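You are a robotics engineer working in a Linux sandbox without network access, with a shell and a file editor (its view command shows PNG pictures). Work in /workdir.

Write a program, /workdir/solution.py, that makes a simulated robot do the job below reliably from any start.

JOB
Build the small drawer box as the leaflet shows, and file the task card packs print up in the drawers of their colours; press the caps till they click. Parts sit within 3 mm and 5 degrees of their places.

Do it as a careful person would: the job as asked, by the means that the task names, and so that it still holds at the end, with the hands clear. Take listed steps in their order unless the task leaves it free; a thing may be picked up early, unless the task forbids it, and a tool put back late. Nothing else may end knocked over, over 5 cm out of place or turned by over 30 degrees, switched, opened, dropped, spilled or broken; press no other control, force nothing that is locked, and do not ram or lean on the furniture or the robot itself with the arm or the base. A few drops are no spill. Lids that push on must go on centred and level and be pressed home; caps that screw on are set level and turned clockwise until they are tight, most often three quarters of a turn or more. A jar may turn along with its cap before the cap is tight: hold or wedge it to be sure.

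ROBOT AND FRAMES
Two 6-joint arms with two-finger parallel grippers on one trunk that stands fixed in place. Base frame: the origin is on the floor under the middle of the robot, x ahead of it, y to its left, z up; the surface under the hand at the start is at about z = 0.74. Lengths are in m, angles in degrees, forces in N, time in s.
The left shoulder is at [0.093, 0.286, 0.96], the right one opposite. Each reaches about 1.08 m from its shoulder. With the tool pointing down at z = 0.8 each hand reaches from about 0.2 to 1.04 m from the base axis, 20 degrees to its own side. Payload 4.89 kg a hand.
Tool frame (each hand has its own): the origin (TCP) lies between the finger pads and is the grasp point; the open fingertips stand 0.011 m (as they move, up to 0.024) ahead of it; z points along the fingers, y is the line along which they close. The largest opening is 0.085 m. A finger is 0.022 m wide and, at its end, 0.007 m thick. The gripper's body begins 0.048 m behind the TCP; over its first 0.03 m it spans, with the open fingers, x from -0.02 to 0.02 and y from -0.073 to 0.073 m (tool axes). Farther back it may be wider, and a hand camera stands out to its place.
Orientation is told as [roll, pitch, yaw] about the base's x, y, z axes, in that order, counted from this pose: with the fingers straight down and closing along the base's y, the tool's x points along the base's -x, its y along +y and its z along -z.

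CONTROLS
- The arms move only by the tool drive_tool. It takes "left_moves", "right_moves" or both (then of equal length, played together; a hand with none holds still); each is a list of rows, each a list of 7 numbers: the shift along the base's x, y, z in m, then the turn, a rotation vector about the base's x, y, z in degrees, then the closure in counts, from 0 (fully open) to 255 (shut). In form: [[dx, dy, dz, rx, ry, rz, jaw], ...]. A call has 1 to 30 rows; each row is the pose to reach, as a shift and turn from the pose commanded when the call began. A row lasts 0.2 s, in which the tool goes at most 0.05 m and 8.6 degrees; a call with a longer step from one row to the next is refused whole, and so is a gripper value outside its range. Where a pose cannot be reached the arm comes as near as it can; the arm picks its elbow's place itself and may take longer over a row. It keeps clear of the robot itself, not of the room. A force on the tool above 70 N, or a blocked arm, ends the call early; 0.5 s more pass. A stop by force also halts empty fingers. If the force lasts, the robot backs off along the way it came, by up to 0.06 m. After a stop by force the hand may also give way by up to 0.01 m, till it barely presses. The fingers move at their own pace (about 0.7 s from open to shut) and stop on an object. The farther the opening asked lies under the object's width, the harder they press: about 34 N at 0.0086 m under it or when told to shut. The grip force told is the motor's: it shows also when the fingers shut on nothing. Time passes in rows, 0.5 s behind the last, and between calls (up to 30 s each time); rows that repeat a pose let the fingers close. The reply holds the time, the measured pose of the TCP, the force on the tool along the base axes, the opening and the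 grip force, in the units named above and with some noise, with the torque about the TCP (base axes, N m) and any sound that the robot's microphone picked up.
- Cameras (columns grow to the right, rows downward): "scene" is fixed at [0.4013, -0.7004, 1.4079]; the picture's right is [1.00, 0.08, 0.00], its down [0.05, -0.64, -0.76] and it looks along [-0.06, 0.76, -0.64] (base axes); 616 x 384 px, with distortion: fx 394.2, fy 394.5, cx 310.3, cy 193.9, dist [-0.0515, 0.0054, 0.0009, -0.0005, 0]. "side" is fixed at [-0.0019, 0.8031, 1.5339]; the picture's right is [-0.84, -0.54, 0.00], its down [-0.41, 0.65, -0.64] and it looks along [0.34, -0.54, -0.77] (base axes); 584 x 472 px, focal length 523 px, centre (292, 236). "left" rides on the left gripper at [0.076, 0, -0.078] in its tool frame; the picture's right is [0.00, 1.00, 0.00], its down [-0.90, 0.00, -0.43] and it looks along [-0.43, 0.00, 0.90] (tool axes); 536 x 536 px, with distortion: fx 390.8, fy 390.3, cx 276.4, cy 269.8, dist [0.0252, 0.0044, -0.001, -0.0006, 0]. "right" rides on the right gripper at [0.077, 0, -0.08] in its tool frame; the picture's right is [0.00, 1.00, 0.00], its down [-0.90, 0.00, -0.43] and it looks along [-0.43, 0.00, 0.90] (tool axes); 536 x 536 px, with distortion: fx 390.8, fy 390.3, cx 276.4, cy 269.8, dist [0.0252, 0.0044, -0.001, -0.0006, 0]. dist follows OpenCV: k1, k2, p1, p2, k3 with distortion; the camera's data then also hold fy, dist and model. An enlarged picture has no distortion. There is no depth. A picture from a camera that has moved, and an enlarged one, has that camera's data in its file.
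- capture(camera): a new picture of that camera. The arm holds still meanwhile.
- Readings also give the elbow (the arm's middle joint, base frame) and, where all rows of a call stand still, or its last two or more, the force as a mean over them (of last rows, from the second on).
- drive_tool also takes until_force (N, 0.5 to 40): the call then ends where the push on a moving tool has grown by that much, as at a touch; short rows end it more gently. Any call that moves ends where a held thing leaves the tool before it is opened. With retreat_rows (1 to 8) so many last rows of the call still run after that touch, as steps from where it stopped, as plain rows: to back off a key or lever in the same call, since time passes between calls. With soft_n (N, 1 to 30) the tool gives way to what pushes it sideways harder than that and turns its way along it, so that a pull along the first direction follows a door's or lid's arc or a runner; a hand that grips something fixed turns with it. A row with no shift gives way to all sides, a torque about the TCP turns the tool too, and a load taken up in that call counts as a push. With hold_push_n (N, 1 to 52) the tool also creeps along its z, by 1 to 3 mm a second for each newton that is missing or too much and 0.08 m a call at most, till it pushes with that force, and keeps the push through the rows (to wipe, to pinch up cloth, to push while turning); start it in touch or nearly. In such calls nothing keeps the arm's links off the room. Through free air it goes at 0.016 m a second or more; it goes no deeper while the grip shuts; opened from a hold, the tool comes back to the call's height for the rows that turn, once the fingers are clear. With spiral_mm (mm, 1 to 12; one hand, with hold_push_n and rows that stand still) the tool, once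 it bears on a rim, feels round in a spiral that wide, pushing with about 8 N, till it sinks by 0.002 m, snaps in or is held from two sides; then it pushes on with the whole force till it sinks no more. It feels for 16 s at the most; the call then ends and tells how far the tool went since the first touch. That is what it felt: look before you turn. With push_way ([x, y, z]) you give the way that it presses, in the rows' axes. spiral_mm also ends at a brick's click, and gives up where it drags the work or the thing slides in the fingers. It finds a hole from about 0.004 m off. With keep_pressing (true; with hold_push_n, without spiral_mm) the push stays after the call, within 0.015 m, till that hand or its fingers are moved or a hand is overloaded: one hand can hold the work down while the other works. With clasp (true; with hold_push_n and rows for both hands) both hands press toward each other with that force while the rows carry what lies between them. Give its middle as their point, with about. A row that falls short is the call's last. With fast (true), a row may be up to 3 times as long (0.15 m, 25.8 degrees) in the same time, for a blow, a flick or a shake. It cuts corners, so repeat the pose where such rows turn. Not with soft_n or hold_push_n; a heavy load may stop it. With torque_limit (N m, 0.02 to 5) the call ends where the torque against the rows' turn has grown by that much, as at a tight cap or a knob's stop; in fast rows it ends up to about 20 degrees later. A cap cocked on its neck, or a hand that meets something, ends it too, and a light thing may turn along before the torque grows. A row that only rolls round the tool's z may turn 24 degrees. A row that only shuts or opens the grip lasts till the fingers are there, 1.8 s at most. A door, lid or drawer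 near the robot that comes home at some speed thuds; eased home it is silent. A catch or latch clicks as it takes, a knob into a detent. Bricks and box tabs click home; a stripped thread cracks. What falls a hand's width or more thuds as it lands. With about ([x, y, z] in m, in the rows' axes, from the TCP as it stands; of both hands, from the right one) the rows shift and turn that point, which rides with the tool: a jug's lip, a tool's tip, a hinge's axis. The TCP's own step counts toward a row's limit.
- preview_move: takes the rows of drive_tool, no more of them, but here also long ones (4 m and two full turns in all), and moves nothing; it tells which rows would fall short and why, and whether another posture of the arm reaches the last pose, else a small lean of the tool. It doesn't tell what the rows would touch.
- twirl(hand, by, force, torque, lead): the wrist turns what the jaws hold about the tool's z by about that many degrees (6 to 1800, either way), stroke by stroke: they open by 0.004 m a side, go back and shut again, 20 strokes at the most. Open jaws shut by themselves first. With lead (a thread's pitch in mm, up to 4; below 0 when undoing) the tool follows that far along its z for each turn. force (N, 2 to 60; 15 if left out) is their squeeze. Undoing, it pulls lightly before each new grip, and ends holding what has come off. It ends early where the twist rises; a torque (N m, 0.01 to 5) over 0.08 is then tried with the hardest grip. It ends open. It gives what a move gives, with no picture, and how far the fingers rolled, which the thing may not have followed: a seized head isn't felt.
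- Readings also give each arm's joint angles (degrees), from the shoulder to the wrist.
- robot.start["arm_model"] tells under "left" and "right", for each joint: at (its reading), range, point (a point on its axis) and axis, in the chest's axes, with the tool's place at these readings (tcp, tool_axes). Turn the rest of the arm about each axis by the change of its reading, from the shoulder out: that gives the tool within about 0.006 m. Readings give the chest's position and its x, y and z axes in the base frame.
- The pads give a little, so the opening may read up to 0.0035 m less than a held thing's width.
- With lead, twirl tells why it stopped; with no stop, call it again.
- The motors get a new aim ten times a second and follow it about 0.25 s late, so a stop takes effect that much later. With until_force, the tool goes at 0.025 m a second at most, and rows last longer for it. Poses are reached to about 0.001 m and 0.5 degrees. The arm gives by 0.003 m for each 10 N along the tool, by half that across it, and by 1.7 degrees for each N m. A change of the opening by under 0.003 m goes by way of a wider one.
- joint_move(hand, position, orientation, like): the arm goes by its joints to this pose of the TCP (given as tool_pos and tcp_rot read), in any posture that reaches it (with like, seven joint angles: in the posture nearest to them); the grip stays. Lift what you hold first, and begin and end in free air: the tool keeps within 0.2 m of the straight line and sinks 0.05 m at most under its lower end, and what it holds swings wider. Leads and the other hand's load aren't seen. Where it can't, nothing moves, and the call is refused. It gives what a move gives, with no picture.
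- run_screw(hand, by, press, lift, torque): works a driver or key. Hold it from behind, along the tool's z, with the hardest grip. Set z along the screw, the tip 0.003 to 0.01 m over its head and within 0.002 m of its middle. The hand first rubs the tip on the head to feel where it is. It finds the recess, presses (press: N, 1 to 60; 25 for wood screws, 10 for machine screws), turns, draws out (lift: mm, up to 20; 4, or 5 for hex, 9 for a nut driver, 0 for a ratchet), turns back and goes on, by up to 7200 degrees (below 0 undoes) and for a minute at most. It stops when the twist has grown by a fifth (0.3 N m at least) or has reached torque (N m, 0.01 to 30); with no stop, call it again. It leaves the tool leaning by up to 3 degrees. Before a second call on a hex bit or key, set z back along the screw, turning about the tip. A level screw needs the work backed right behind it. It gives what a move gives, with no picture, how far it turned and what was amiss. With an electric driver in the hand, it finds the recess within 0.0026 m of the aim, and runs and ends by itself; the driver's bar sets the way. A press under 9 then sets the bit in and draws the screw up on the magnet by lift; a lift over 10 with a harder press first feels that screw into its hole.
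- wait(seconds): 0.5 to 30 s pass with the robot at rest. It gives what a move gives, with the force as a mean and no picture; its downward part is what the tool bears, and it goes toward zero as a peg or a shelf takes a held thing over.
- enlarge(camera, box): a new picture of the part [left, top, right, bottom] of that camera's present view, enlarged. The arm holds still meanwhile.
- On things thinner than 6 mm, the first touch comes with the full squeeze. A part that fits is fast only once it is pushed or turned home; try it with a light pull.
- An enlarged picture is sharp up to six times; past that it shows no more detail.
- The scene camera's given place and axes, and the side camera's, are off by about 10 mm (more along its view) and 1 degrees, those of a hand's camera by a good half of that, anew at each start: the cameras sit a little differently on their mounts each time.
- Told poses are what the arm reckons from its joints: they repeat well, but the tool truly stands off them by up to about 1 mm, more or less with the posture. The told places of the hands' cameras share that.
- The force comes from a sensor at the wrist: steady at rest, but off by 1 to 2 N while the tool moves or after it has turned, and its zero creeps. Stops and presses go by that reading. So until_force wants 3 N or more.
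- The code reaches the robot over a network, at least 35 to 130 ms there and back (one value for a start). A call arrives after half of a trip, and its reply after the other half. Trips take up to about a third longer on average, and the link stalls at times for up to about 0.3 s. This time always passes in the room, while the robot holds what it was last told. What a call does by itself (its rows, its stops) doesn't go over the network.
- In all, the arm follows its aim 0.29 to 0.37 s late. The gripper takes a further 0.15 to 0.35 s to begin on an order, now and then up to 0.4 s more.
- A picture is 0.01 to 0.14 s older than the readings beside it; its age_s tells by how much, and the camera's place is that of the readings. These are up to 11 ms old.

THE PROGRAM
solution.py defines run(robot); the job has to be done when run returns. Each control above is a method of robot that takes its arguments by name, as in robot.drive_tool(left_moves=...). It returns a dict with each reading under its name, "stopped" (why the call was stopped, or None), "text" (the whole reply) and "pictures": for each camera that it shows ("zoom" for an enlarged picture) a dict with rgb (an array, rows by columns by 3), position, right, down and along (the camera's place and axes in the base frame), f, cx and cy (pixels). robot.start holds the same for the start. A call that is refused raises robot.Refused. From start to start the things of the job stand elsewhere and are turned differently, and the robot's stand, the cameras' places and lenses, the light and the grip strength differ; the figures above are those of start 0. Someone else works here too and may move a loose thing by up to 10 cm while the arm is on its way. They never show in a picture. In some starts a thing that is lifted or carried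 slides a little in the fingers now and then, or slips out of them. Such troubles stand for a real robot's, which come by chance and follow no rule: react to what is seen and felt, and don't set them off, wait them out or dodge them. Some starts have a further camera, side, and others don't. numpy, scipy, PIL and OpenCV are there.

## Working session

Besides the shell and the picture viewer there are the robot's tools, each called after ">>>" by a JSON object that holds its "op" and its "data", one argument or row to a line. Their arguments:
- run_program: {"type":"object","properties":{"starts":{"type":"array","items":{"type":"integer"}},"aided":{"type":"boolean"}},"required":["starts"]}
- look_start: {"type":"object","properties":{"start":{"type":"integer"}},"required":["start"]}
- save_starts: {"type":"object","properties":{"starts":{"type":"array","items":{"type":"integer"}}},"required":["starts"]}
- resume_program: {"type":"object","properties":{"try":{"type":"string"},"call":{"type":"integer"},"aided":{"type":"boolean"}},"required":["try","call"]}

Start 0 reads:
t: 0.0
left_tool_pos: [0.6287, 0.4206, 1.0697]
left_tcp_rot: [0.0, 0.0, 0.0]
left_wrist_force: [0.0, 0.0, 0.0]
left_ft_torque: [0.0, 0.0, 0.0]
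left_finger_gap: 0.0853
left_grasp_force: 0.1
left_joint angles: [-13.7, 9.0, 0.0, 91.0, 100.0, 90.0, -13.7]
left_elbow: [0.126, 0.429, 1.38]
right_tool_pos: [0.5542, -0.0845, 1.0831]
right_tcp_rot: [0.0, 0.0, -0.1]
right_wrist_force: [0.0, 0.0, 0.0]
right_ft_torque: [0.0, 0.0, 0.0]
right_finger_gap: 0.0853
right_grasp_force: 0.1
right_joint angles: [21.2, 12.7, 0.0, 84.6, 97.3, 90.0, 21.3]
right_elbow: [0.1442, -0.3798, 1.3749]
chest position: [-0.0, 0.0, 0.96]
chest axes: [[1.0, 0.0, 0.0], [0.0, 1.0, 0.0], [0.0, 0.0, 1.0]]
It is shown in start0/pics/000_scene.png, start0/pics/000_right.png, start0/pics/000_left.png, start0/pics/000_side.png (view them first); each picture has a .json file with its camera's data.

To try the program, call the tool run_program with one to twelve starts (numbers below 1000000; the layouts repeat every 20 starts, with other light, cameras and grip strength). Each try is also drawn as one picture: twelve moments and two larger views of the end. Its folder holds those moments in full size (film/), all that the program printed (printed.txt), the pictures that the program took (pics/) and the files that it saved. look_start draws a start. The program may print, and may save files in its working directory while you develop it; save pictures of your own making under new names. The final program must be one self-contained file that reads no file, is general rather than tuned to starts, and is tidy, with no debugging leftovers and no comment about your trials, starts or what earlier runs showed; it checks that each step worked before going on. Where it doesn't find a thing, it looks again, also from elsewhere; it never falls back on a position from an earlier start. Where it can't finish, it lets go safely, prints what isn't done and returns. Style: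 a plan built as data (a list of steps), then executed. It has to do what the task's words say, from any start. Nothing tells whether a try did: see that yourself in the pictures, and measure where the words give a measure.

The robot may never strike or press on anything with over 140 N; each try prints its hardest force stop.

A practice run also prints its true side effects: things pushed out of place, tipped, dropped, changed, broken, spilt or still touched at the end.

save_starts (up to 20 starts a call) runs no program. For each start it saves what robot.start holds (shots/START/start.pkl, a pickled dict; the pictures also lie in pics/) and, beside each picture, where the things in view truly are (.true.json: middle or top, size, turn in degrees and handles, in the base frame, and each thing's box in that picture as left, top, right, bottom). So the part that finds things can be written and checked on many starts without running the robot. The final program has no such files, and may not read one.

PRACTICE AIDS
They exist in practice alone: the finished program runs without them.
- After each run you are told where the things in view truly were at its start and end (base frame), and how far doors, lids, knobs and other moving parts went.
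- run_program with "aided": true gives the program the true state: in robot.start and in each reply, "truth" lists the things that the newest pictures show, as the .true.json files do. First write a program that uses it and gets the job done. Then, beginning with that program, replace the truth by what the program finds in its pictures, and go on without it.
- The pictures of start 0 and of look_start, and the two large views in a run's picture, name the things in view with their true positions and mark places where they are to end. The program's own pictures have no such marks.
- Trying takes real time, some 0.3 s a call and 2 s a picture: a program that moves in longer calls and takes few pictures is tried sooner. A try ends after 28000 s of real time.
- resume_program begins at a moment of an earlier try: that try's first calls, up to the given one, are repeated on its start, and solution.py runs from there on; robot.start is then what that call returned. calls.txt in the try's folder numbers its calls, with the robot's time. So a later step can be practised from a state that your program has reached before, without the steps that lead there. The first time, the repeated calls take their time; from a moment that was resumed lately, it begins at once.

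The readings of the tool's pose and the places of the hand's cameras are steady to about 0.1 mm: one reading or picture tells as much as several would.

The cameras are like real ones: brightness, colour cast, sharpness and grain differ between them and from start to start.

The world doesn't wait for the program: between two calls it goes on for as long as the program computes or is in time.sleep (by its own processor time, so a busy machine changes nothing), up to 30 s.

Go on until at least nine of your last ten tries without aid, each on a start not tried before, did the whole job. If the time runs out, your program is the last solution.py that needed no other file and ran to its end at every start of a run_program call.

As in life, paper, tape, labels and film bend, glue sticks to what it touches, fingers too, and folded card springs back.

```bash
cd /workdir; ls -laR . | head -50; cat start0/pics/*.json; nproc; python -c "import cv2, scipy, numpy; print(cv2.__version__, scipy.__version__, numpy.__version__)"
```

```text
.:
total 16
drwxr-xr-x  4 agent agent 4096 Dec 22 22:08 .
drwxr-xr-x 22 root  root  4096 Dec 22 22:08 ..
drwxr-xr-x  2 agent agent 4096 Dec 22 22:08 pics
drwxr-xr-x  3 agent agent 4096 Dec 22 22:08 start0

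./pics:
total 8
drwxr-xr-x 2 agent agent 4096 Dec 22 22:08 .
drwxr-xr-x 4 agent agent 4096 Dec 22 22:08 ..

./start0:
total 12
drwxr-xr-x 3 agent agent 4096 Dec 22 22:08 .
drwxr-xr-x 4 agent agent 4096 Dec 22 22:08 ..
drwxr-xr-x 2 agent agent 4096 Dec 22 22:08 pics

./start0/pics:
total 1364
drwxr-xr-x 2 agent agent   4096 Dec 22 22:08 .
drwxr-xr-x 3 agent agent   4096 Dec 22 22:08 ..
-rw-r--r-- 1 agent agent    272 Jan  1  1970 000_left.json
-rw-r--r-- 1 agent agent 349972 Jan  1  1970 000_left.png
-rw-r--r-- 1 agent agent    270 Jan  1  1970 000_right.json
-rw-r--r-- 1 agent agent 297187 Jan  1  1970 000_right.png
-rw-r--r-- 1 agent agent    275 Jan  1  1970 000_scene.json
-rw-r--r-- 1 agent agent 291399 Jan  1  1970 000_scene.png
-rw-r--r-- 1 agent agent    200 Jan  1  1970 000_side.json
-rw-r--r-- 1 agent agent 424085 Jan  1  1970 000_side.png
{"position": [0.5533, 0.4197, 1.1466], "right": [0.0001, 1.0, -0.0001], "down": [0.9029, -0.0, 0.4299], "along": [0.4299, -0.0001, -0.9029], "f": 390.8, "cx": 276.4, "cy": 269.8, "fy": 390.3, "dist": [0.0252, 0.0044, -0.001, -0.0006, 0], "model": "radial", "age_s": 0.022}{"position": [0.4774, -0.0852, 1.162], "right": [0.0016, 1.0, 0.0007], "down": [0.9026, -0.0018, 0.4304], "along": [0.4304, -0.0, -0.9026], "f": 390.8, "cx": 276.4, "cy": 269.8, "fy": 390.3, "dist": [0.0252, 0.0044, -0.001, -0.0006, 0], "model": "radial", "age_s": 0.04}{"position": [0.4013, -0.7004, 1.4079], "right": [0.9968, 0.08, 0.0], "down": [0.0516, -0.6427, -0.7644], "along": [-0.0611, 0.7619, -0.6448], "f": 394.2, "cx": 310.3, "cy": 193.9, "fy": 394.5, "dist": [-0.0515, 0.0054, 0.0009, -0.0005, 0], "model": "radial", "age_s": 0.039}{"position": [-0.0019, 0.8031, 1.5339], "right": [-0.8438, -0.5366, 0.0], "down": [-0.4125, 0.6487, -0.6395], "along": [0.3432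, -0.5397, -0.7688], "f": 523.0, "cx": 292.0, "cy": 236.0, "age_s": 0.024}2
4.12.0 1.16.1 2.3.5
```

View /workdir/start0/pics/000_scene.png

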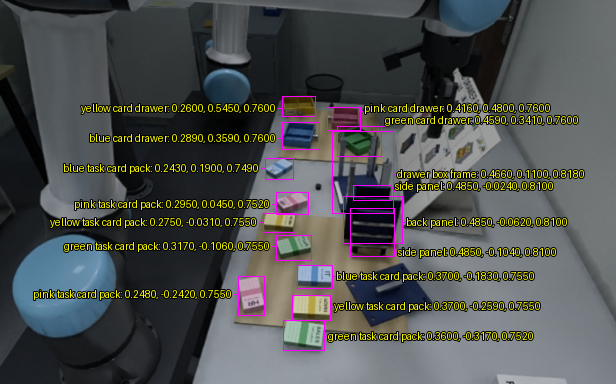

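View /workdir/start0/pics/000_right.png

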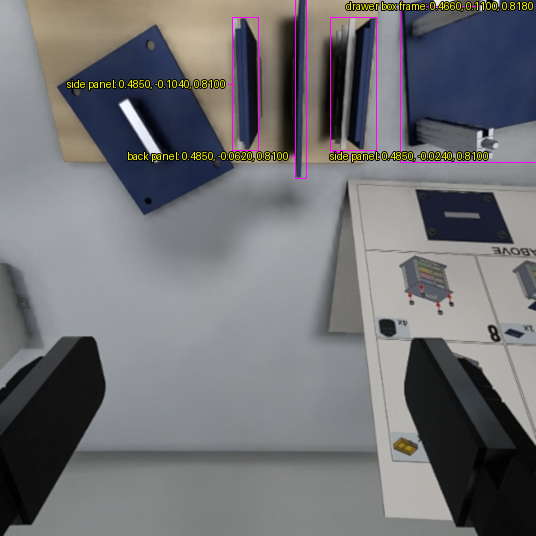

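View /workdir/start0/pics/000_left.png

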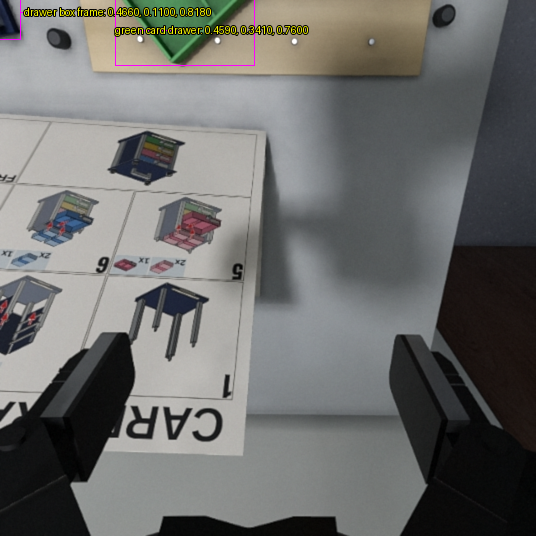

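View /workdir/start0/pics/000_side.png

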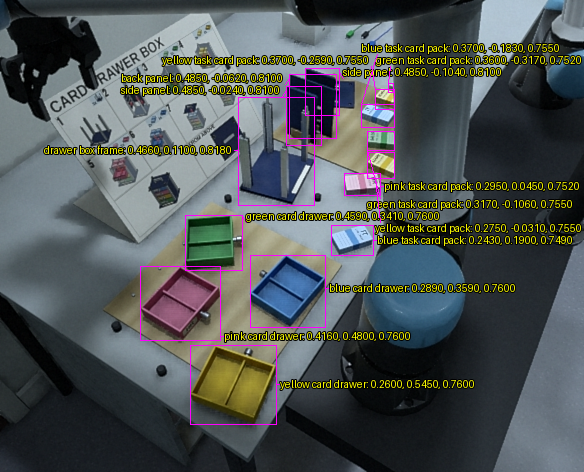

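>>> {"op": "save_starts", "data": {
  "starts": [0,1,2,3,4,5,6,7,8,9,10,11,12,13,14,15,16,17,18,19]
}}

```text
shots/0: start.pkl, pics/000_scene.true.json, pics/000_right.true.json, pics/000_left.true.json, pics/000_side.true.json
shots/1: start.pkl, pics/000_scene.true.json, pics/000_right.true.json, pics/000_left.true.json, pics/000_side.true.json
shots/2: start.pkl, pics/000_scene.true.json, pics/000_right.true.json, pics/000_left.true.json, pics/000_side.true.json
shots/3: start.pkl, pics/000_scene.true.json, pics/000_right.true.json, pics/000_left.true.json, pics/000_side.true.json
shots/4: start.pkl, pics/000_scene.true.json, pics/000_right.true.json, pics/000_left.true.json, pics/000_side.true.json
shots/5: start.pkl, pics/000_scene.true.json, pics/000_right.true.json, pics/000_left.true.json, pics/000_side.true.json
shots/6: start.pkl, pics/000_scene.true.json, pics/000_right.true.json, pics/000_left.true.json, pics/000_side.true.json
shots/7: start.pkl, pics/000_scene.true.json, pics/000_right.true.json, pics/000_left.true.json, pics/000_side.true.json
shots/8: start.pkl, pics/000_scene.true.json, pics/000_right.true.json, pics/000_left.true.json, pics/000_side.true.json
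shots/9: start.pkl, pics/000_scene.true.json, pics/000_right.true.json, pics/000_left.true.json, pics/000_side.true.json
shots/10: start.pkl, pics/000_scene.true.json, pics/000_right.true.json, pics/000_left.true.json, pics/000_side.true.json
shots/11: start.pkl, pics/000_scene.true.json, pics/000_right.true.json, pics/000_left.true.json, pics/000_side.true.json
shots/12: start.pkl, pics/000_scene.true.json, pics/000_right.true.json, pics/000_left.true.json, pics/000_side.true.json
shots/13: start.pkl, pics/000_scene.true.json, pics/000_right.true.json, pics/000_left.true.json, pics/000_side.true.json
shots/14: start.pkl, pics/000_scene.true.json, pics/000_right.true.json, pics/000_left.true.json, pics/000_side.true.json
shots/15: start.pkl, pics/000_scene.true.json, pics/000_right.true.json, pics/000_left.true.json, pics/000_side.true.json
shots/16: start.pkl, pics/000_scene.true.json, pics/000_right.true.json, pics/000_left.true.json, pics/000_side.true.json
shots/17: start.pkl, pics/000_scene.true.json, pics/000_right.true.json, pics/000_left.true.json, pics/000_side.true.json
shots/18: start.pkl, pics/000_scene.true.json, pics/000_right.true.json, pics/000_left.true.json, pics/000_side.true.json
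shots/19: start.pkl, pics/000_scene.true.json, pics/000_right.true.json, pics/000_left.true.json, pics/000_side.true.json
```

>>> {"op": "look_start", "data": {
  "start": 1
}}

```text
t: 0.0
left_tool_pos: [0.5151, 0.2213, 1.0762]
left_tcp_rot: [0.2, 0.0, 0.4]
left_wrist_force: [0.0, 0.0, 0.0]
left_ft_torque: [0.0, 0.0, 0.0]
left_finger_gap: 0.0851
left_grasp_force: 0.0
left_joint angles: [8.0, -1.0, 0.0, 100.8, 99.8, 90.2, 8.5]
left_elbow: [0.0509, 0.414, 1.3851]
right_tool_pos: [0.696, -0.2753, 1.0083]
right_tcp_rot: [0.0, 0.0, 0.0]
right_wrist_force: [0.0, 0.0, 0.0]
right_ft_torque: [0.0, 0.0, 0.0]
right_finger_gap: 0.0851
right_grasp_force: 0.1
right_joint angles: [1.0, 22.1, 0.0, 83.2, 105.3, 90.0, 1.0]
right_elbow: [0.2201, -0.4102, 1.3543]
chest position: [0.0001, -0.0001, 0.96]
chest axes: [[1.0, 0.0, 0.0], [0.0, 1.0, 0.0], [0.0, 0.0, 1.0]]
head pan, tilt: [-4.6, 59.7]
pictures: runs/002_start1/pics/000_scene.png, runs/002_start1/pics/000_right.png, runs/002_start1/pics/000_left.png, runs/002_start1/pics/000_side.png
```

```bash
cd /workdir; ls -R shots/0; for f in shots/0/pics/*.true.json; do echo $f; cat $f; echo; done; python -c "
import pickle
d=pickle.load(open('shots/0/start.pkl','rb'))
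for k,v in d.items():
    if k=='pictures':
        for c,p in v.items(): print(c,{a:(b if a!='rgb' else b.shape) for a,b in p.items()})
    else: print(repr(k),v)
"
```

```text
shots/0:
pics
start.pkl

shots/0/pics:
000_left.json
000_left.png
000_left.true.json
000_right.json
000_right.png
000_right.true.json
000_scene.json
000_scene.png
000_scene.true.json
000_side.json
000_side.png
000_side.true.json
shots/0/pics/000_left.true.json
{"time_s": 0.0, "things": [{"name": "drawer box frame", "centre": [0.466, 0.11, 0.818], "size": [0.14, 0.12, 0.156], "yaw": -79.0, "tilt": 0, "foot_top_z": [0.74, 0.896], "box": [-6, -13, 20, 39]}, {"name": "side panel", "centre": [0.485, -0.024, 0.81], "size": [0.012, 0.086, 0.129], "yaw": -90.0, "tilt": 0, "foot_top_z": [0.746, 0.875]}, {"name": "side panel", "centre": [0.485, -0.104, 0.81], "size": [0.012, 0.086, 0.129], "yaw": -90.0, "tilt": 0, "foot_top_z": [0.746, 0.875]}, {"name": "back panel", "centre": [0.485, -0.062, 0.81], "size": [0.004, 0.116, 0.129], "yaw": -90.0, "tilt": 2, "foot_top_z": [0.746, 0.875]}, {"name": "green card drawer", "centre": [0.459, 0.341, 0.76], "size": [0.105, 0.105, 0.028], "yaw": -52.0, "tilt": 0, "foot_top_z": [0.746, 0.774], "box": [115, -9, 254, 65]}, {"name": "green task card pack", "centre": [0.36, -0.317, 0.752], "size": [0.04, 0.07, 0.018], "yaw": -93.0, "tilt": 9, "foot_top_z": [0.74, 0.765]}, {"name": "green task card pack", "centre": [0.317, -0.106, 0.755], "size": [0.04, 0.07, 0.018], "yaw": -67.0, "tilt": 0, "foot_top_z": [0.746, 0.764]}, {"name": "yellow card drawer", "centre": [0.26, 0.545, 0.76], "size": [0.105, 0.105, 0.028], "yaw": 12.0, "tilt": 0, "foot_top_z": [0.746, 0.774]}, {"name": "yellow task card pack", "centre": [0.275, -0.031, 0.755], "size": [0.04, 0.07, 0.018], "yaw": -92.0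, "tilt": 0, "foot_top_z": [0.746, 0.764]}, {"name": "yellow task card pack", "centre": [0.37, -0.259, 0.755], "size": [0.04, 0.07, 0.018], "yaw": -88.0, "tilt": 0, "foot_top_z": [0.746, 0.764]}, {"name": "pink card drawer", "centre": [0.416, 0.48, 0.76], "size": [0.105, 0.105, 0.028], "yaw": -90.0, "tilt": 0, "foot_top_z": [0.746, 0.774]}, {"name": "pink task card pack", "centre": [0.248, -0.242, 0.755], "size": [0.04, 0.07, 0.018], "yaw": -159.0, "tilt": 0, "foot_top_z": [0.746, 0.764]}, {"name": "pink task card pack", "centre": [0.295, 0.045, 0.752], "size": [0.04, 0.07, 0.018], "yaw": 127.0, "tilt": 5, "foot_top_z": [0.74, 0.764]}, {"name": "blue card drawer", "centre": [0.289, 0.359, 0.76], "size": [0.105, 0.105, 0.028], "yaw": 86.0, "tilt": 0, "foot_top_z": [0.746, 0.774]}, {"name": "blue task card pack", "centre": [0.243, 0.19, 0.749], "size": [0.04, 0.07, 0.018], "yaw": 143.0, "tilt": 0, "foot_top_z": [0.74, 0.758]}, {"name": "blue task card pack", "centre": [0.37, -0.183, 0.755], "size": [0.04, 0.07, 0.018], "yaw": -88.0, "tilt": 0, "foot_top_z": [0.746, 0.764]}]}
shots/0/pics/000_right.true.json
{"time_s": 0.0, "things": [{"name": "drawer box frame", "centre": [0.466, 0.11, 0.818], "size": [0.14, 0.12, 0.156], "yaw": -79.0, "tilt": 0, "foot_top_z": [0.74, 0.896], "box": [400, -12, 558, 162]}, {"name": "side panel", "centre": [0.485, -0.024, 0.81], "size": [0.012, 0.086, 0.129], "yaw": -90.0, "tilt": 0, "foot_top_z": [0.746, 0.875], "box": [330, 17, 376, 150]}, {"name": "side panel", "centre": [0.485, -0.104, 0.81], "size": [0.012, 0.086, 0.129], "yaw": -90.0, "tilt": 0, "foot_top_z": [0.746, 0.875], "box": [232, 17, 258, 150]}, {"name": "back panel", "centre": [0.485, -0.062, 0.81], "size": [0.004, 0.116, 0.129], "yaw": -90.0, "tilt": 2, "foot_top_z": [0.746, 0.875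], "box": [295, -8, 306, 178]}, {"name": "green card drawer", "centre": [0.459, 0.341, 0.76], "size": [0.105, 0.105, 0.028], "yaw": -52.0, "tilt": 0, "foot_top_z": [0.746, 0.774]}, {"name": "green task card pack", "centre": [0.36, -0.317, 0.752], "size": [0.04, 0.07, 0.018], "yaw": -93.0, "tilt": 9, "foot_top_z": [0.74, 0.765]}, {"name": "green task card pack", "centre": [0.317, -0.106, 0.755], "size": [0.04, 0.07, 0.018], "yaw": -67.0, "tilt": 0, "foot_top_z": [0.746, 0.764]}, {"name": "yellow card drawer", "centre": [0.26, 0.545, 0.76], "size": [0.105, 0.105, 0.028], "yaw": 12.0, "tilt": 0, "foot_top_z": [0.746, 0.774]}, {"name": "yellow task card pack", "centre": [0.275, -0.031, 0.755], "size": [0.04, 0.07, 0.018], "yaw": -92.0, "tilt": 0, "foot_top_z": [0.746, 0.764]}, {"name": "yellow task card pack", "centre": [0.37, -0.259, 0.755], "size": [0.04, 0.07, 0.018], "yaw": -88.0, "tilt": 0, "foot_top_z": [0.746, 0.764]}, {"name": "pink card drawer", "centre": [0.416, 0.48, 0.76], "size": [0.105, 0.105, 0.028], "yaw": -90.0, "tilt": 0, "foot_top_z": [0.746, 0.774]}, {"name": "pink task card pack", "centre": [0.248, -0.242, 0.755], "size": [0.04, 0.07, 0.018], "yaw": -159.0, "tilt": 0, "foot_top_z": [0.746, 0.764]}, {"name": "pink task card pack", "centre": [0.295, 0.045, 0.752], "size": [0.04, 0.07, 0.018], "yaw": 127.0, "tilt": 5, "foot_top_z": [0.74, 0.764]}, {"name": "blue card drawer", "centre": [0.289, 0.359, 0.76], "size": [0.105, 0.105, 0.028], "yaw": 86.0, "tilt": 0, "foot_top_z": [0.746, 0.774]}, {"name": "blue task card pack", "centre": [0.243, 0.19, 0.749], "size": [0.04, 0.07, 0.018], "yaw": 143.0, "tilt": 0, "foot_top_z": [0.74, 0.758]}, {"name": "blue task card pack", "centre": [0.37, -0.183, 0.755], "size": [0.04, 0.07, 0.018], "yaw": -88.0, "tilt": 0, "foot_top_z":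 [0.746, 0.764]}]}
shots/0/pics/000_scene.true.json
{"time_s": 0.0, "things": [{"name": "drawer box frame", "centre": [0.466, 0.11, 0.818], "size": [0.14, 0.12, 0.156], "yaw": -79.0, "tilt": 0, "foot_top_z": [0.74, 0.896], "box": [332, 131, 393, 213]}, {"name": "side panel", "centre": [0.485, -0.024, 0.81], "size": [0.012, 0.086, 0.129], "yaw": -90.0, "tilt": 0, "foot_top_z": [0.746, 0.875], "box": [353, 185, 391, 200]}, {"name": "side panel", "centre": [0.485, -0.104, 0.81], "size": [0.012, 0.086, 0.129], "yaw": -90.0, "tilt": 0, "foot_top_z": [0.746, 0.875], "box": [350, 208, 394, 256]}, {"name": "back panel", "centre": [0.485, -0.062, 0.81], "size": [0.004, 0.116, 0.129], "yaw": -90.0, "tilt": 2, "foot_top_z": [0.746, 0.875], "box": [343, 196, 402, 243]}, {"name": "green card drawer", "centre": [0.459, 0.341, 0.76], "size": [0.105, 0.105, 0.028], "yaw": -52.0, "tilt": 0, "foot_top_z": [0.746, 0.774], "box": [337, 126, 381, 156]}, {"name": "green task card pack", "centre": [0.36, -0.317, 0.752], "size": [0.04, 0.07, 0.018], "yaw": -93.0, "tilt": 9, "foot_top_z": [0.74, 0.765], "box": [283, 320, 324, 350]}, {"name": "green task card pack", "centre": [0.317, -0.106, 0.755], "size": [0.04, 0.07, 0.018], "yaw": -67.0, "tilt": 0, "foot_top_z": [0.746, 0.764], "box": [276, 235, 311, 260]}, {"name": "yellow card drawer", "centre": [0.26, 0.545, 0.76], "size": [0.105, 0.105, 0.028], "yaw": 12.0, "tilt": 0, "foot_top_z": [0.746, 0.774], "box": [282, 96, 315, 116]}, {"name": "yellow task card pack", "centre": [0.275, -0.031, 0.755], "size": [0.04, 0.07, 0.018], "yaw": -92.0, "tilt": 0, "foot_top_z": [0.746, 0.764], "box": [263, 213, 295, 232]}, {"name": "yellow task card pack", "centre": [0.37, -0.259, 0.755], "size": [0.04, 0.07, 0.018], "yaw": -88.0, "tilt": 0, "foot_top_z": [0.746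, 0.764], "box": [292, 295, 330, 320]}, {"name": "pink card drawer", "centre": [0.416, 0.48, 0.76], "size": [0.105, 0.105, 0.028], "yaw": -90.0, "tilt": 0, "foot_top_z": [0.746, 0.774], "box": [327, 107, 360, 130]}, {"name": "pink task card pack", "centre": [0.248, -0.242, 0.755], "size": [0.04, 0.07, 0.018], "yaw": -159.0, "tilt": 0, "foot_top_z": [0.746, 0.764], "box": [238, 276, 264, 315]}, {"name": "pink task card pack", "centre": [0.295, 0.045, 0.752], "size": [0.04, 0.07, 0.018], "yaw": 127.0, "tilt": 5, "foot_top_z": [0.74, 0.764], "box": [276, 192, 308, 214]}, {"name": "blue card drawer", "centre": [0.289, 0.359, 0.76], "size": [0.105, 0.105, 0.028], "yaw": 86.0, "tilt": 0, "foot_top_z": [0.746, 0.774], "box": [282, 122, 319, 149]}, {"name": "blue task card pack", "centre": [0.243, 0.19, 0.749], "size": [0.04, 0.07, 0.018], "yaw": 143.0, "tilt": 0, "foot_top_z": [0.74, 0.758], "box": [265, 158, 293, 179]}, {"name": "blue task card pack", "centre": [0.37, -0.183, 0.755], "size": [0.04, 0.07, 0.018], "yaw": -88.0, "tilt": 0, "foot_top_z": [0.746, 0.764], "box": [297, 265, 332, 288]}]}
shots/0/pics/000_side.true.json
{"time_s": 0.0, "things": [{"name": "drawer box frame", "centre": [0.466, 0.11, 0.818], "size": [0.14, 0.12, 0.156], "yaw": -79.0, "tilt": 0, "foot_top_z": [0.74, 0.896], "box": [238, 97, 314, 205]}, {"name": "side panel", "centre": [0.485, -0.024, 0.81], "size": [0.012, 0.086, 0.129], "yaw": -90.0, "tilt": 0, "foot_top_z": [0.746, 0.875], "box": [286, 86, 321, 145]}, {"name": "side panel", "centre": [0.485, -0.104, 0.81], "size": [0.012, 0.086, 0.129], "yaw": -90.0, "tilt": 0, "foot_top_z": [0.746, 0.875], "box": [305, 68, 339, 115]}, {"name": "back panel", "centre": [0.485, -0.062, 0.81], "size": [0.004, 0.116, 0.129], "yaw": -90.0, "tilt": 2, "foot_top_z":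 [0.746, 0.875], "box": [289, 74, 336, 138]}, {"name": "green card drawer", "centre": [0.459, 0.341, 0.76], "size": [0.105, 0.105, 0.028], "yaw": -52.0, "tilt": 0, "foot_top_z": [0.746, 0.774], "box": [185, 215, 242, 270]}, {"name": "green task card pack", "centre": [0.36, -0.317, 0.752], "size": [0.04, 0.07, 0.018], "yaw": -93.0, "tilt": 9, "foot_top_z": [0.74, 0.765], "box": [388, 83, 393, 92]}, {"name": "green task card pack", "centre": [0.317, -0.106, 0.755], "size": [0.04, 0.07, 0.018], "yaw": -67.0, "tilt": 0, "foot_top_z": [0.746, 0.764], "box": [367, 131, 394, 150]}, {"name": "yellow card drawer", "centre": [0.26, 0.545, 0.76], "size": [0.105, 0.105, 0.028], "yaw": 12.0, "tilt": 0, "foot_top_z": [0.746, 0.774], "box": [190, 345, 276, 424]}, {"name": "yellow task card pack", "centre": [0.275, -0.031, 0.755], "size": [0.04, 0.07, 0.018], "yaw": -92.0, "tilt": 0, "foot_top_z": [0.746, 0.764], "box": [367, 152, 394, 178]}, {"name": "yellow task card pack", "centre": [0.37, -0.259, 0.755], "size": [0.04, 0.07, 0.018], "yaw": -88.0, "tilt": 0, "foot_top_z": [0.746, 0.764], "box": [375, 89, 394, 109]}, {"name": "pink card drawer", "centre": [0.416, 0.48, 0.76], "size": [0.105, 0.105, 0.028], "yaw": -90.0, "tilt": 0, "foot_top_z": [0.746, 0.774], "box": [140, 266, 220, 340]}, {"name": "pink task card pack", "centre": [0.248, -0.242, 0.755], "size": [0.04, 0.07, 0.018], "yaw": -159.0, "tilt": 0, "foot_top_z": [0.746, 0.764]}, {"name": "pink task card pack", "centre": [0.295, 0.045, 0.752], "size": [0.04, 0.07, 0.018], "yaw": 127.0, "tilt": 5, "foot_top_z": [0.74, 0.764], "box": [344, 173, 380, 195]}, {"name": "blue card drawer", "centre": [0.289, 0.359, 0.76], "size": [0.105, 0.105, 0.028], "yaw": 86.0, "tilt": 0, "foot_top_z": [0.746, 0.774], "box": [250, 255, 325, 327]},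 {"name": "blue task card pack", "centre": [0.243, 0.19, 0.749], "size": [0.04, 0.07, 0.018], "yaw": 143.0, "tilt": 0, "foot_top_z": [0.74, 0.758], "box": [331, 225, 373, 255]}, {"name": "blue task card pack", "centre": [0.37, -0.183, 0.755], "size": [0.04, 0.07, 0.018], "yaw": -88.0, "tilt": 0, "foot_top_z": [0.746, 0.764], "box": [361, 104, 394, 127]}]}
'stopped' None
'text' t: 0.0
left_tool_pos: [0.6287, 0.4206, 1.0697]
left_tcp_rot: [0.0, 0.0, 0.0]
left_wrist_force: [0.0, 0.0, 0.0]
left_ft_torque: [0.0, 0.0, 0.0]
left_finger_gap: 0.0853
left_grasp_force: 0.1
left_joint angles: [-13.7, 9.0, 0.0, 91.0, 100.0, 90.0, -13.7]
left_elbow: [0.126, 0.429, 1.38]
right_tool_pos: [0.5542, -0.0845, 1.0831]
right_tcp_rot: [0.0, 0.0, -0.1]
right_wrist_force: [0.0, 0.0, 0.0]
right_ft_torque: [0.0, 0.0, 0.0]
right_finger_gap: 0.0853
right_grasp_force: 0.1
right_joint angles: [21.2, 12.7, 0.0, 84.6, 97.3, 90.0, 21.3]
right_elbow: [0.1442, -0.3798, 1.3749]
chest position: [-0.0, 0.0, 0.96]
chest axes: [[1.0, 0.0, 0.0], [0.0, 1.0, 0.0], [0.0, 0.0, 1.0]]
't' 0.0
'left_tool_pos' [0.6287, 0.4206, 1.0697]
'left_tcp_rot' [0.0, 0.0, 0.0]
'left_wrist_force' [0.0, 0.0, 0.0]
'left_ft_torque' [0.0, 0.0, 0.0]
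'left_finger_gap' 0.0853
'left_grasp_force' 0.1
'left_joint angles' [-13.7, 9.0, 0.0, 91.0, 100.0, 90.0, -13.7]
'left_elbow' [0.126, 0.429, 1.38]
'right_tool_pos' [0.5542, -0.0845, 1.0831]
'right_tcp_rot' [0.0, 0.0, -0.1]
'right_wrist_force' [0.0, 0.0, 0.0]
'right_ft_torque' [0.0, 0.0, 0.0]
'right_finger_gap' 0.0853
'right_grasp_force' 0.1
'right_joint angles' [21.2, 12.7, 0.0, 84.6, 97.3, 90.0, 21.3]
'right_elbow' [0.1442, -0.3798, 1.3749]
'chest position' [-0.0, 0.0, 0.96]
'chest axes' [[1.0, 0.0, 0.0], [0.0, 1.0, 0.0], [0.0, 0.0, 1.0]]
scene {'position': array([ 0.4013, -0.7004,  1.4079]), 'right': array([0.9968, 0.08  , 0.    ]), 'down': array([ 0.0516, -0.6427, -0.7644]), 'along': array([-0.0611,  0.7619, -0.6448]), 'f': 394.2, 'cx': 310.3, 'cy': 193.9, 'fy': 394.5, 'dist': array([-0.0515,  0.0054,  0.0009, -0.0005,  0.    ]), 'model': 'radial', 'age_s': 0.039, 'rgb': (384, 616, 3)}
right {'position': array([ 0.4774, -0.0852,  1.162 ]), 'right': array([1.6e-03, 1.0e+00, 7.0e-04]), 'down': array([ 0.9026, -0.0018,  0.4304]), 'along': array([ 0.4304, -0.    , -0.9026]), 'f': 390.8, 'cx': 276.4, 'cy': 269.8, 'fy': 390.3, 'dist': array([ 0.0252,  0.0044, -0.001 , -0.0006,  0.    ]), 'model': 'radial', 'age_s': 0.04, 'rgb': (536, 536, 3)}
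left {'position': array([0.5533, 0.4197, 1.1466]), 'right': array([ 1.e-04,  1.e+00, -1.e-04]), 'down': array([ 0.9029, -0.    ,  0.4299]), 'along': array([ 4.299e-01, -1.000e-04, -9.029e-01]), 'f': 390.8, 'cx': 276.4, 'cy': 269.8, 'fy': 390.3, 'dist': array([ 0.0252,  0.0044, -0.001 , -0.0006,  0.    ]), 'model': 'radial', 'age_s': 0.022, 'rgb': (536, 536, 3)}
side {'position': array([-0.0019,  0.8031,  1.5339]), 'right': array([-0.8438, -0.5366,  0.    ]), 'down': array([-0.4125,  0.6487, -0.6395]), 'along': array([ 0.3432, -0.5397, -0.7688]), 'f': 523.0, 'cx': 292.0, 'cy': 236.0, 'age_s': 0.024, 'rgb': (472, 584, 3)}
'arm_model' {'left': {'at': [-13.7, 9.03, 0.0, 90.97, 99.98, 90.0, -13.7], 'range': [[-170.0, 170.0], [-95.0, 112.0], [0.0, 0.0], [2.0, 164.0], [-66.0, 273.0], [-170.0, 170.0], [-175.0, 175.0]], 'point': [[0.06, 0.42, 0.0], [0.0927, 0.2859, 0.0], [0.0927, 0.2859, 0.0], [0.1265, 0.429, 0.4197], [0.5015, 0.5204, 0.3516], [0.5316, 0.3971, 0.3516], [0.6287, 0.4207, 0.2516]], 'axis': [[0.0, 0.0, -1.0], [-0.2369, 0.9715, 0.0], [0.0, 0.0, 0.0], [-0.2369, 0.9715, 0.0], [0.2369, -0.9715, 0.0], [0.9715, 0.2369, -0.0004], [0.0004, 0.0002, 1.0]], 'slides': [False, False, False, False, False, False, False], 'tcp': [0.6287, 0.4207, 0.1096], 'tool_axes': [[-1.0, -0.0001, 0.0004], [-0.0001, 1.0, -0.0002], [-0.0004, -0.0002, -1.0]]}, 'right': {'at': [21.2, 12.66, 0.0, 84.63, 97.3, 89.98, 21.28], 'range': [[-170.0, 170.0], [-95.0, 112.0], [0.0, 0.0], [2.0, 164.0], [-66.0, 273.0], [-170.0, 170.0], [-175.0, 175.0]], 'point': [[0.06, -0.42, 0.0], [0.0101, -0.2913, 0.0], [0.0101, -0.2913, 0.0], [0.1443, -0.3798, 0.4147], [0.5068, -0.2392, 0.365], [0.4609, -0.1208, 0.365], [0.5542, -0.0846, 0.265]], 'axis': [[0.0, 0.0, 1.0], [-0.3616, 0.9323, 0.0], [0.0, 0.0, 0.0], [-0.3616, 0.9323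, 0.0], [0.3616, -0.9323, 0.0], [-0.9323, -0.3616, -0.0003], [0.0001, 0.0005, -1.0]], 'slides': [False, False, False, False, False, False, False], 'tcp': [0.5542, -0.0845, 0.123], 'tool_axes': [[-1.0, 0.0015, -0.0001], [0.0015, 1.0, 0.0005], [0.0001, 0.0005, -1.0]]}}
```

View /workdir/runs/002_start1/pics/000_scene.png

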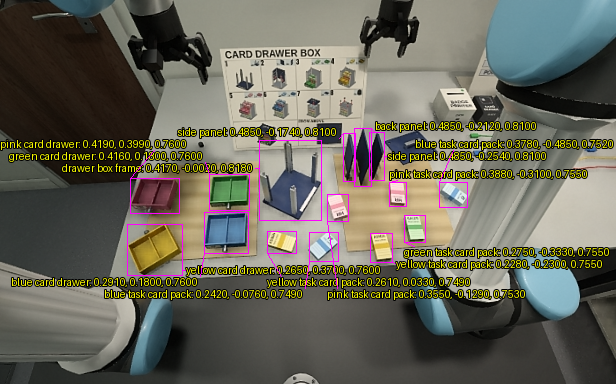

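View /workdir/runs/002_start1/pics/000_side.png

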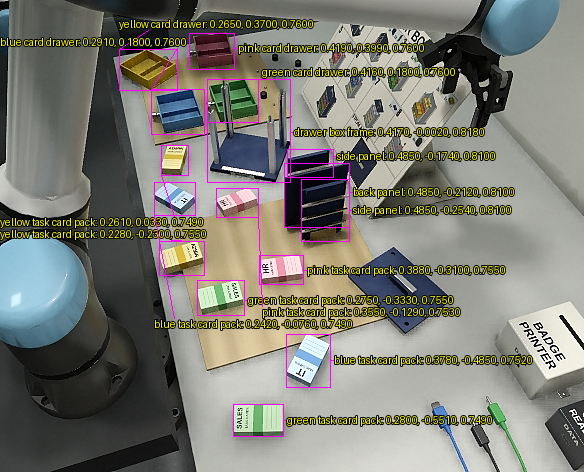

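```bash
cd /workdir; mkdir -p v; cat > mont.py <<'E'
import pickle, numpy as np, cv2, json
ims=[]
for s in range(20):
    d=pickle.load(open(f'shots/{s}/start.pkl','rb'))
    p=d['pictures']
    print(s, list(p), [ (c,p[c]['rgb'].shape[:2],round(p[c]['f'])) for c in p], p['scene']['position'], p['scene']['along'], d['chest position'], d['left_tool_pos'], d['right_tool_pos'])
    im=cv2.resize(p['scene']['rgb'],(616,384))[:,:,::-1].copy()
    cv2.putText(im,str(s),(5,25),0,1,(0,255,255),2)
    ims.append(im)
for k in range(0,20,9):
    g=ims[k:k+9]; g+= [np.zeros_like(ims[0])]*(-len(g)%3)
    cv2.imwrite(f'v/m{k//9}.jpg',np.vstack([np.hstack(g[i:i+3]) for i in range(0,len(g),3)]))
E
python mont.py
```

```text
0 ['scene', 'right', 'left', 'side'] [('scene', (384, 616), 394), ('right', (536, 536), 391), ('left', (536, 536), 391), ('side', (472, 584), 523)] [ 0.4013 -0.7004  1.4079] [-0.0611  0.7619 -0.6448] [-0.0, 0.0, 0.96] [0.6287, 0.4206, 1.0697] [0.5542, -0.0845, 1.0831]
1 ['scene', 'right', 'left', 'side'] [('scene', (384, 616), 281), ('right', (536, 536), 391), ('left', (536, 536), 391), ('side', (472, 584), 544)] [-0.0117 -0.006   1.4769] [ 0.5024 -0.0402 -0.8637] [0.0001, -0.0001, 0.96] [0.5151, 0.2213, 1.0762] [0.696, -0.2753, 1.0083]
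2 ['scene', 'right', 'left', 'side'] [('scene', (384, 616), 326), ('right', (536, 536), 391), ('left', (536, 536), 391), ('side', (472, 584), 534)] [0.7053 0.5992 1.6915] [-0.2958 -0.4547 -0.8401] [0.0, -0.0001, 0.9602] [0.5654, 0.3775, 1.0226] [0.5878, -0.1157, 1.0184]
3 ['scene', 'right', 'left', 'side'] [('scene', (384, 616), 439), ('right', (536, 536), 391), ('left', (536, 536), 391), ('side', (472, 584), 648)] [ 0.15   -0.622   1.4109] [ 0.3456  0.6739 -0.6531] [0.0, 0.0001, 0.96] [0.5474, 0.4632, 1.0258] [0.5535, -0.0917, 1.0408]
4 ['scene', 'right', 'left', 'side'] [('scene', (384, 616), 470), ('right', (536, 536), 391), ('left', (536, 536), 391), ('side', (472, 584), 568)] [0.2444 1.0042 1.4405] [ 0.1488 -0.7284 -0.6688] [0.0, 0.0001, 0.9599] [0.462, 0.4787, 1.0382] [0.56, -0.0369, 1.0325]
5 ['scene', 'right', 'left', 'side'] [('scene', (384, 616), 492), ('right', (536, 536), 391), ('left', (536, 536), 391), ('side', (472, 584), 645)] [0.1021 0.092  1.8357] [ 0.3201 -0.0524 -0.9459] [0.0, -0.0002, 0.96] [0.5477, 0.3771, 1.0362] [0.5341, -0.17, 1.038]
6 ['scene', 'right', 'left', 'side'] [('scene', (384, 616), 377), ('right', (536, 536), 391), ('left', (536, 536), 391), ('side', (472, 584), 529)] [-0.0165  0.8339  1.5847] [ 0.4321 -0.5638 -0.7038] [-0.0, -0.0001, 0.96] [0.5621, 0.3748, 1.0532] [0.6112, -0.1428, 1.0719]
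7 ['scene', 'right', 'left', 'side'] [('scene', (384, 616), 399), ('right', (536, 536), 391), ('left', (536, 536), 391), ('side', (472, 584), 648)] [0.18   0.815  1.5998] [ 0.1863 -0.533  -0.8253] [-0.0, -0.0002, 0.9601] [0.5652, 0.2642, 1.0809] [0.6853, -0.2099, 1.0184]
8 ['scene', 'right', 'left', 'side'] [('scene', (384, 616), 424), ('right', (536, 536), 391), ('left', (536, 536), 391), ('side', (472, 584), 569)] [0.0106 0.751  1.5151] [ 0.4786 -0.479  -0.7359] [0.0001, 0.0002, 0.9602] [0.6373, 0.4222, 1.0725] [0.6162, -0.158, 1.0749]
9 ['scene', 'right', 'left', 'side'] [('scene', (384, 616), 492), ('right', (536, 536), 391), ('left', (536, 536), 391), ('side', (472, 584), 584)] [ 0.164  -0.0808  1.8303] [ 0.3079  0.0978 -0.9464] [-0.0, -0.0002, 0.9599] [0.6537, 0.2056, 1.0406] [0.636, -0.2927, 1.002]
10 ['scene', 'right', 'left', 'side'] [('scene', (384, 616), 393), ('right', (536, 536), 391), ('left', (536, 536), 391), ('side', (472, 584), 528)] [0.9027 0.6476 1.5972] [-0.4293 -0.4805 -0.7647] [0.0002, 0.0, 0.96] [0.5409, 0.242, 1.1085] [0.5933, -0.1835, 1.0056]
11 ['scene', 'right', 'left', 'side'] [('scene', (384, 616), 468), ('right', (536, 536), 391), ('left', (536, 536), 391), ('side', (472, 584), 519)] [0.8248 0.3863 1.6247] [-0.4443 -0.389  -0.807 ] [0.0, -0.0001, 0.96] [0.5175, 0.2158, 1.0924] [0.5861, -0.2402, 1.0856]
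12 ['scene', 'right', 'left', 'side'] [('scene', (384, 616), 448), ('right', (536, 536), 391), ('left', (536, 536), 391), ('side', (472, 584), 409)] [ 0.1575 -0.7729  1.5206] [ 0.2428  0.5687 -0.7859] [-0.0001, -0.0001, 0.9599] [0.6361, 0.2265, 1.0103] [0.6628, -0.4505, 1.029]
13 ['scene', 'right', 'left', 'side'] [('scene', (384, 616), 416), ('right', (536, 536), 391), ('left', (536, 536), 391), ('side', (472, 584), 589)] [-0.0802  0.798   1.4628] [ 0.5017 -0.5173 -0.6934] [0.0, 0.0001, 0.9601] [0.4952, 0.3759, 1.001] [0.5569, -0.0635, 1.0602]
14 ['scene', 'right', 'left', 'side'] [('scene', (384, 616), 362), ('right', (536, 536), 391), ('left', (536, 536), 391), ('side', (472, 584), 568)] [ 0.8401 -0.4982  1.7396] [-0.3028  0.3713 -0.8778] [0.0, 0.0001, 0.9599] [0.5747, 0.1578, 1.0657] [0.5234, -0.4368, 1.0759]
15 ['scene', 'right', 'left', 'side'] [('scene', (384, 616), 386), ('right', (536, 536), 391), ('left', (536, 536), 391), ('side', (472, 584), 546)] [ 0.0039 -0.7212  1.4192] [ 0.4604  0.6112 -0.6438] [-0.0, -0.0001, 0.9601] [0.5858, 0.2451, 1.0121] [0.5568, -0.2217, 1.0512]
16 ['scene', 'right', 'left', 'side'] [('scene', (384, 616), 382), ('right', (536, 536), 391), ('left', (536, 536), 391), ('side', (472, 584), 556)] [0.9105 0.5756 1.6202] [-0.4331 -0.4387 -0.7874] [-0.0, 0.0, 0.96] [0.5183, 0.2133, 1.1055] [0.5394, -0.3053, 1.0395]
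17 ['scene', 'right', 'left', 'side'] [('scene', (384, 616), 417), ('right', (536, 536), 391), ('left', (536, 536), 391), ('side', (472, 584), 648)] [0.8775 0.599  1.5484] [-0.4656 -0.4996 -0.7305] [0.0002, 0.0002, 0.9599] [0.5083, 0.2372, 1.0872] [0.5893, -0.1288, 1.0669]
18 ['scene', 'right', 'left', 'side'] [('scene', (384, 616), 454), ('right', (536, 536), 391), ('left', (536, 536), 391), ('side', (472, 584), 532)] [0.9596 0.9635 1.9416] [-0.2889 -0.4982 -0.8175] [0.0001, 0.0001, 0.96] [0.4603, 0.425, 1.0888] [0.5534, -0.0878, 1.0277]
19 ['scene', 'right', 'left', 'side'] [('scene', (384, 616), 477), ('right', (536, 536), 391), ('left', (536, 536), 391), ('side', (472, 584), 522)] [ 0.1704 -0.8062  1.5372] [ 0.298   0.6209 -0.7251] [0.0001, 0.0001, 0.96] [0.6792, 0.3245, 1.0574] [0.5969, -0.2932, 1.0775]
```

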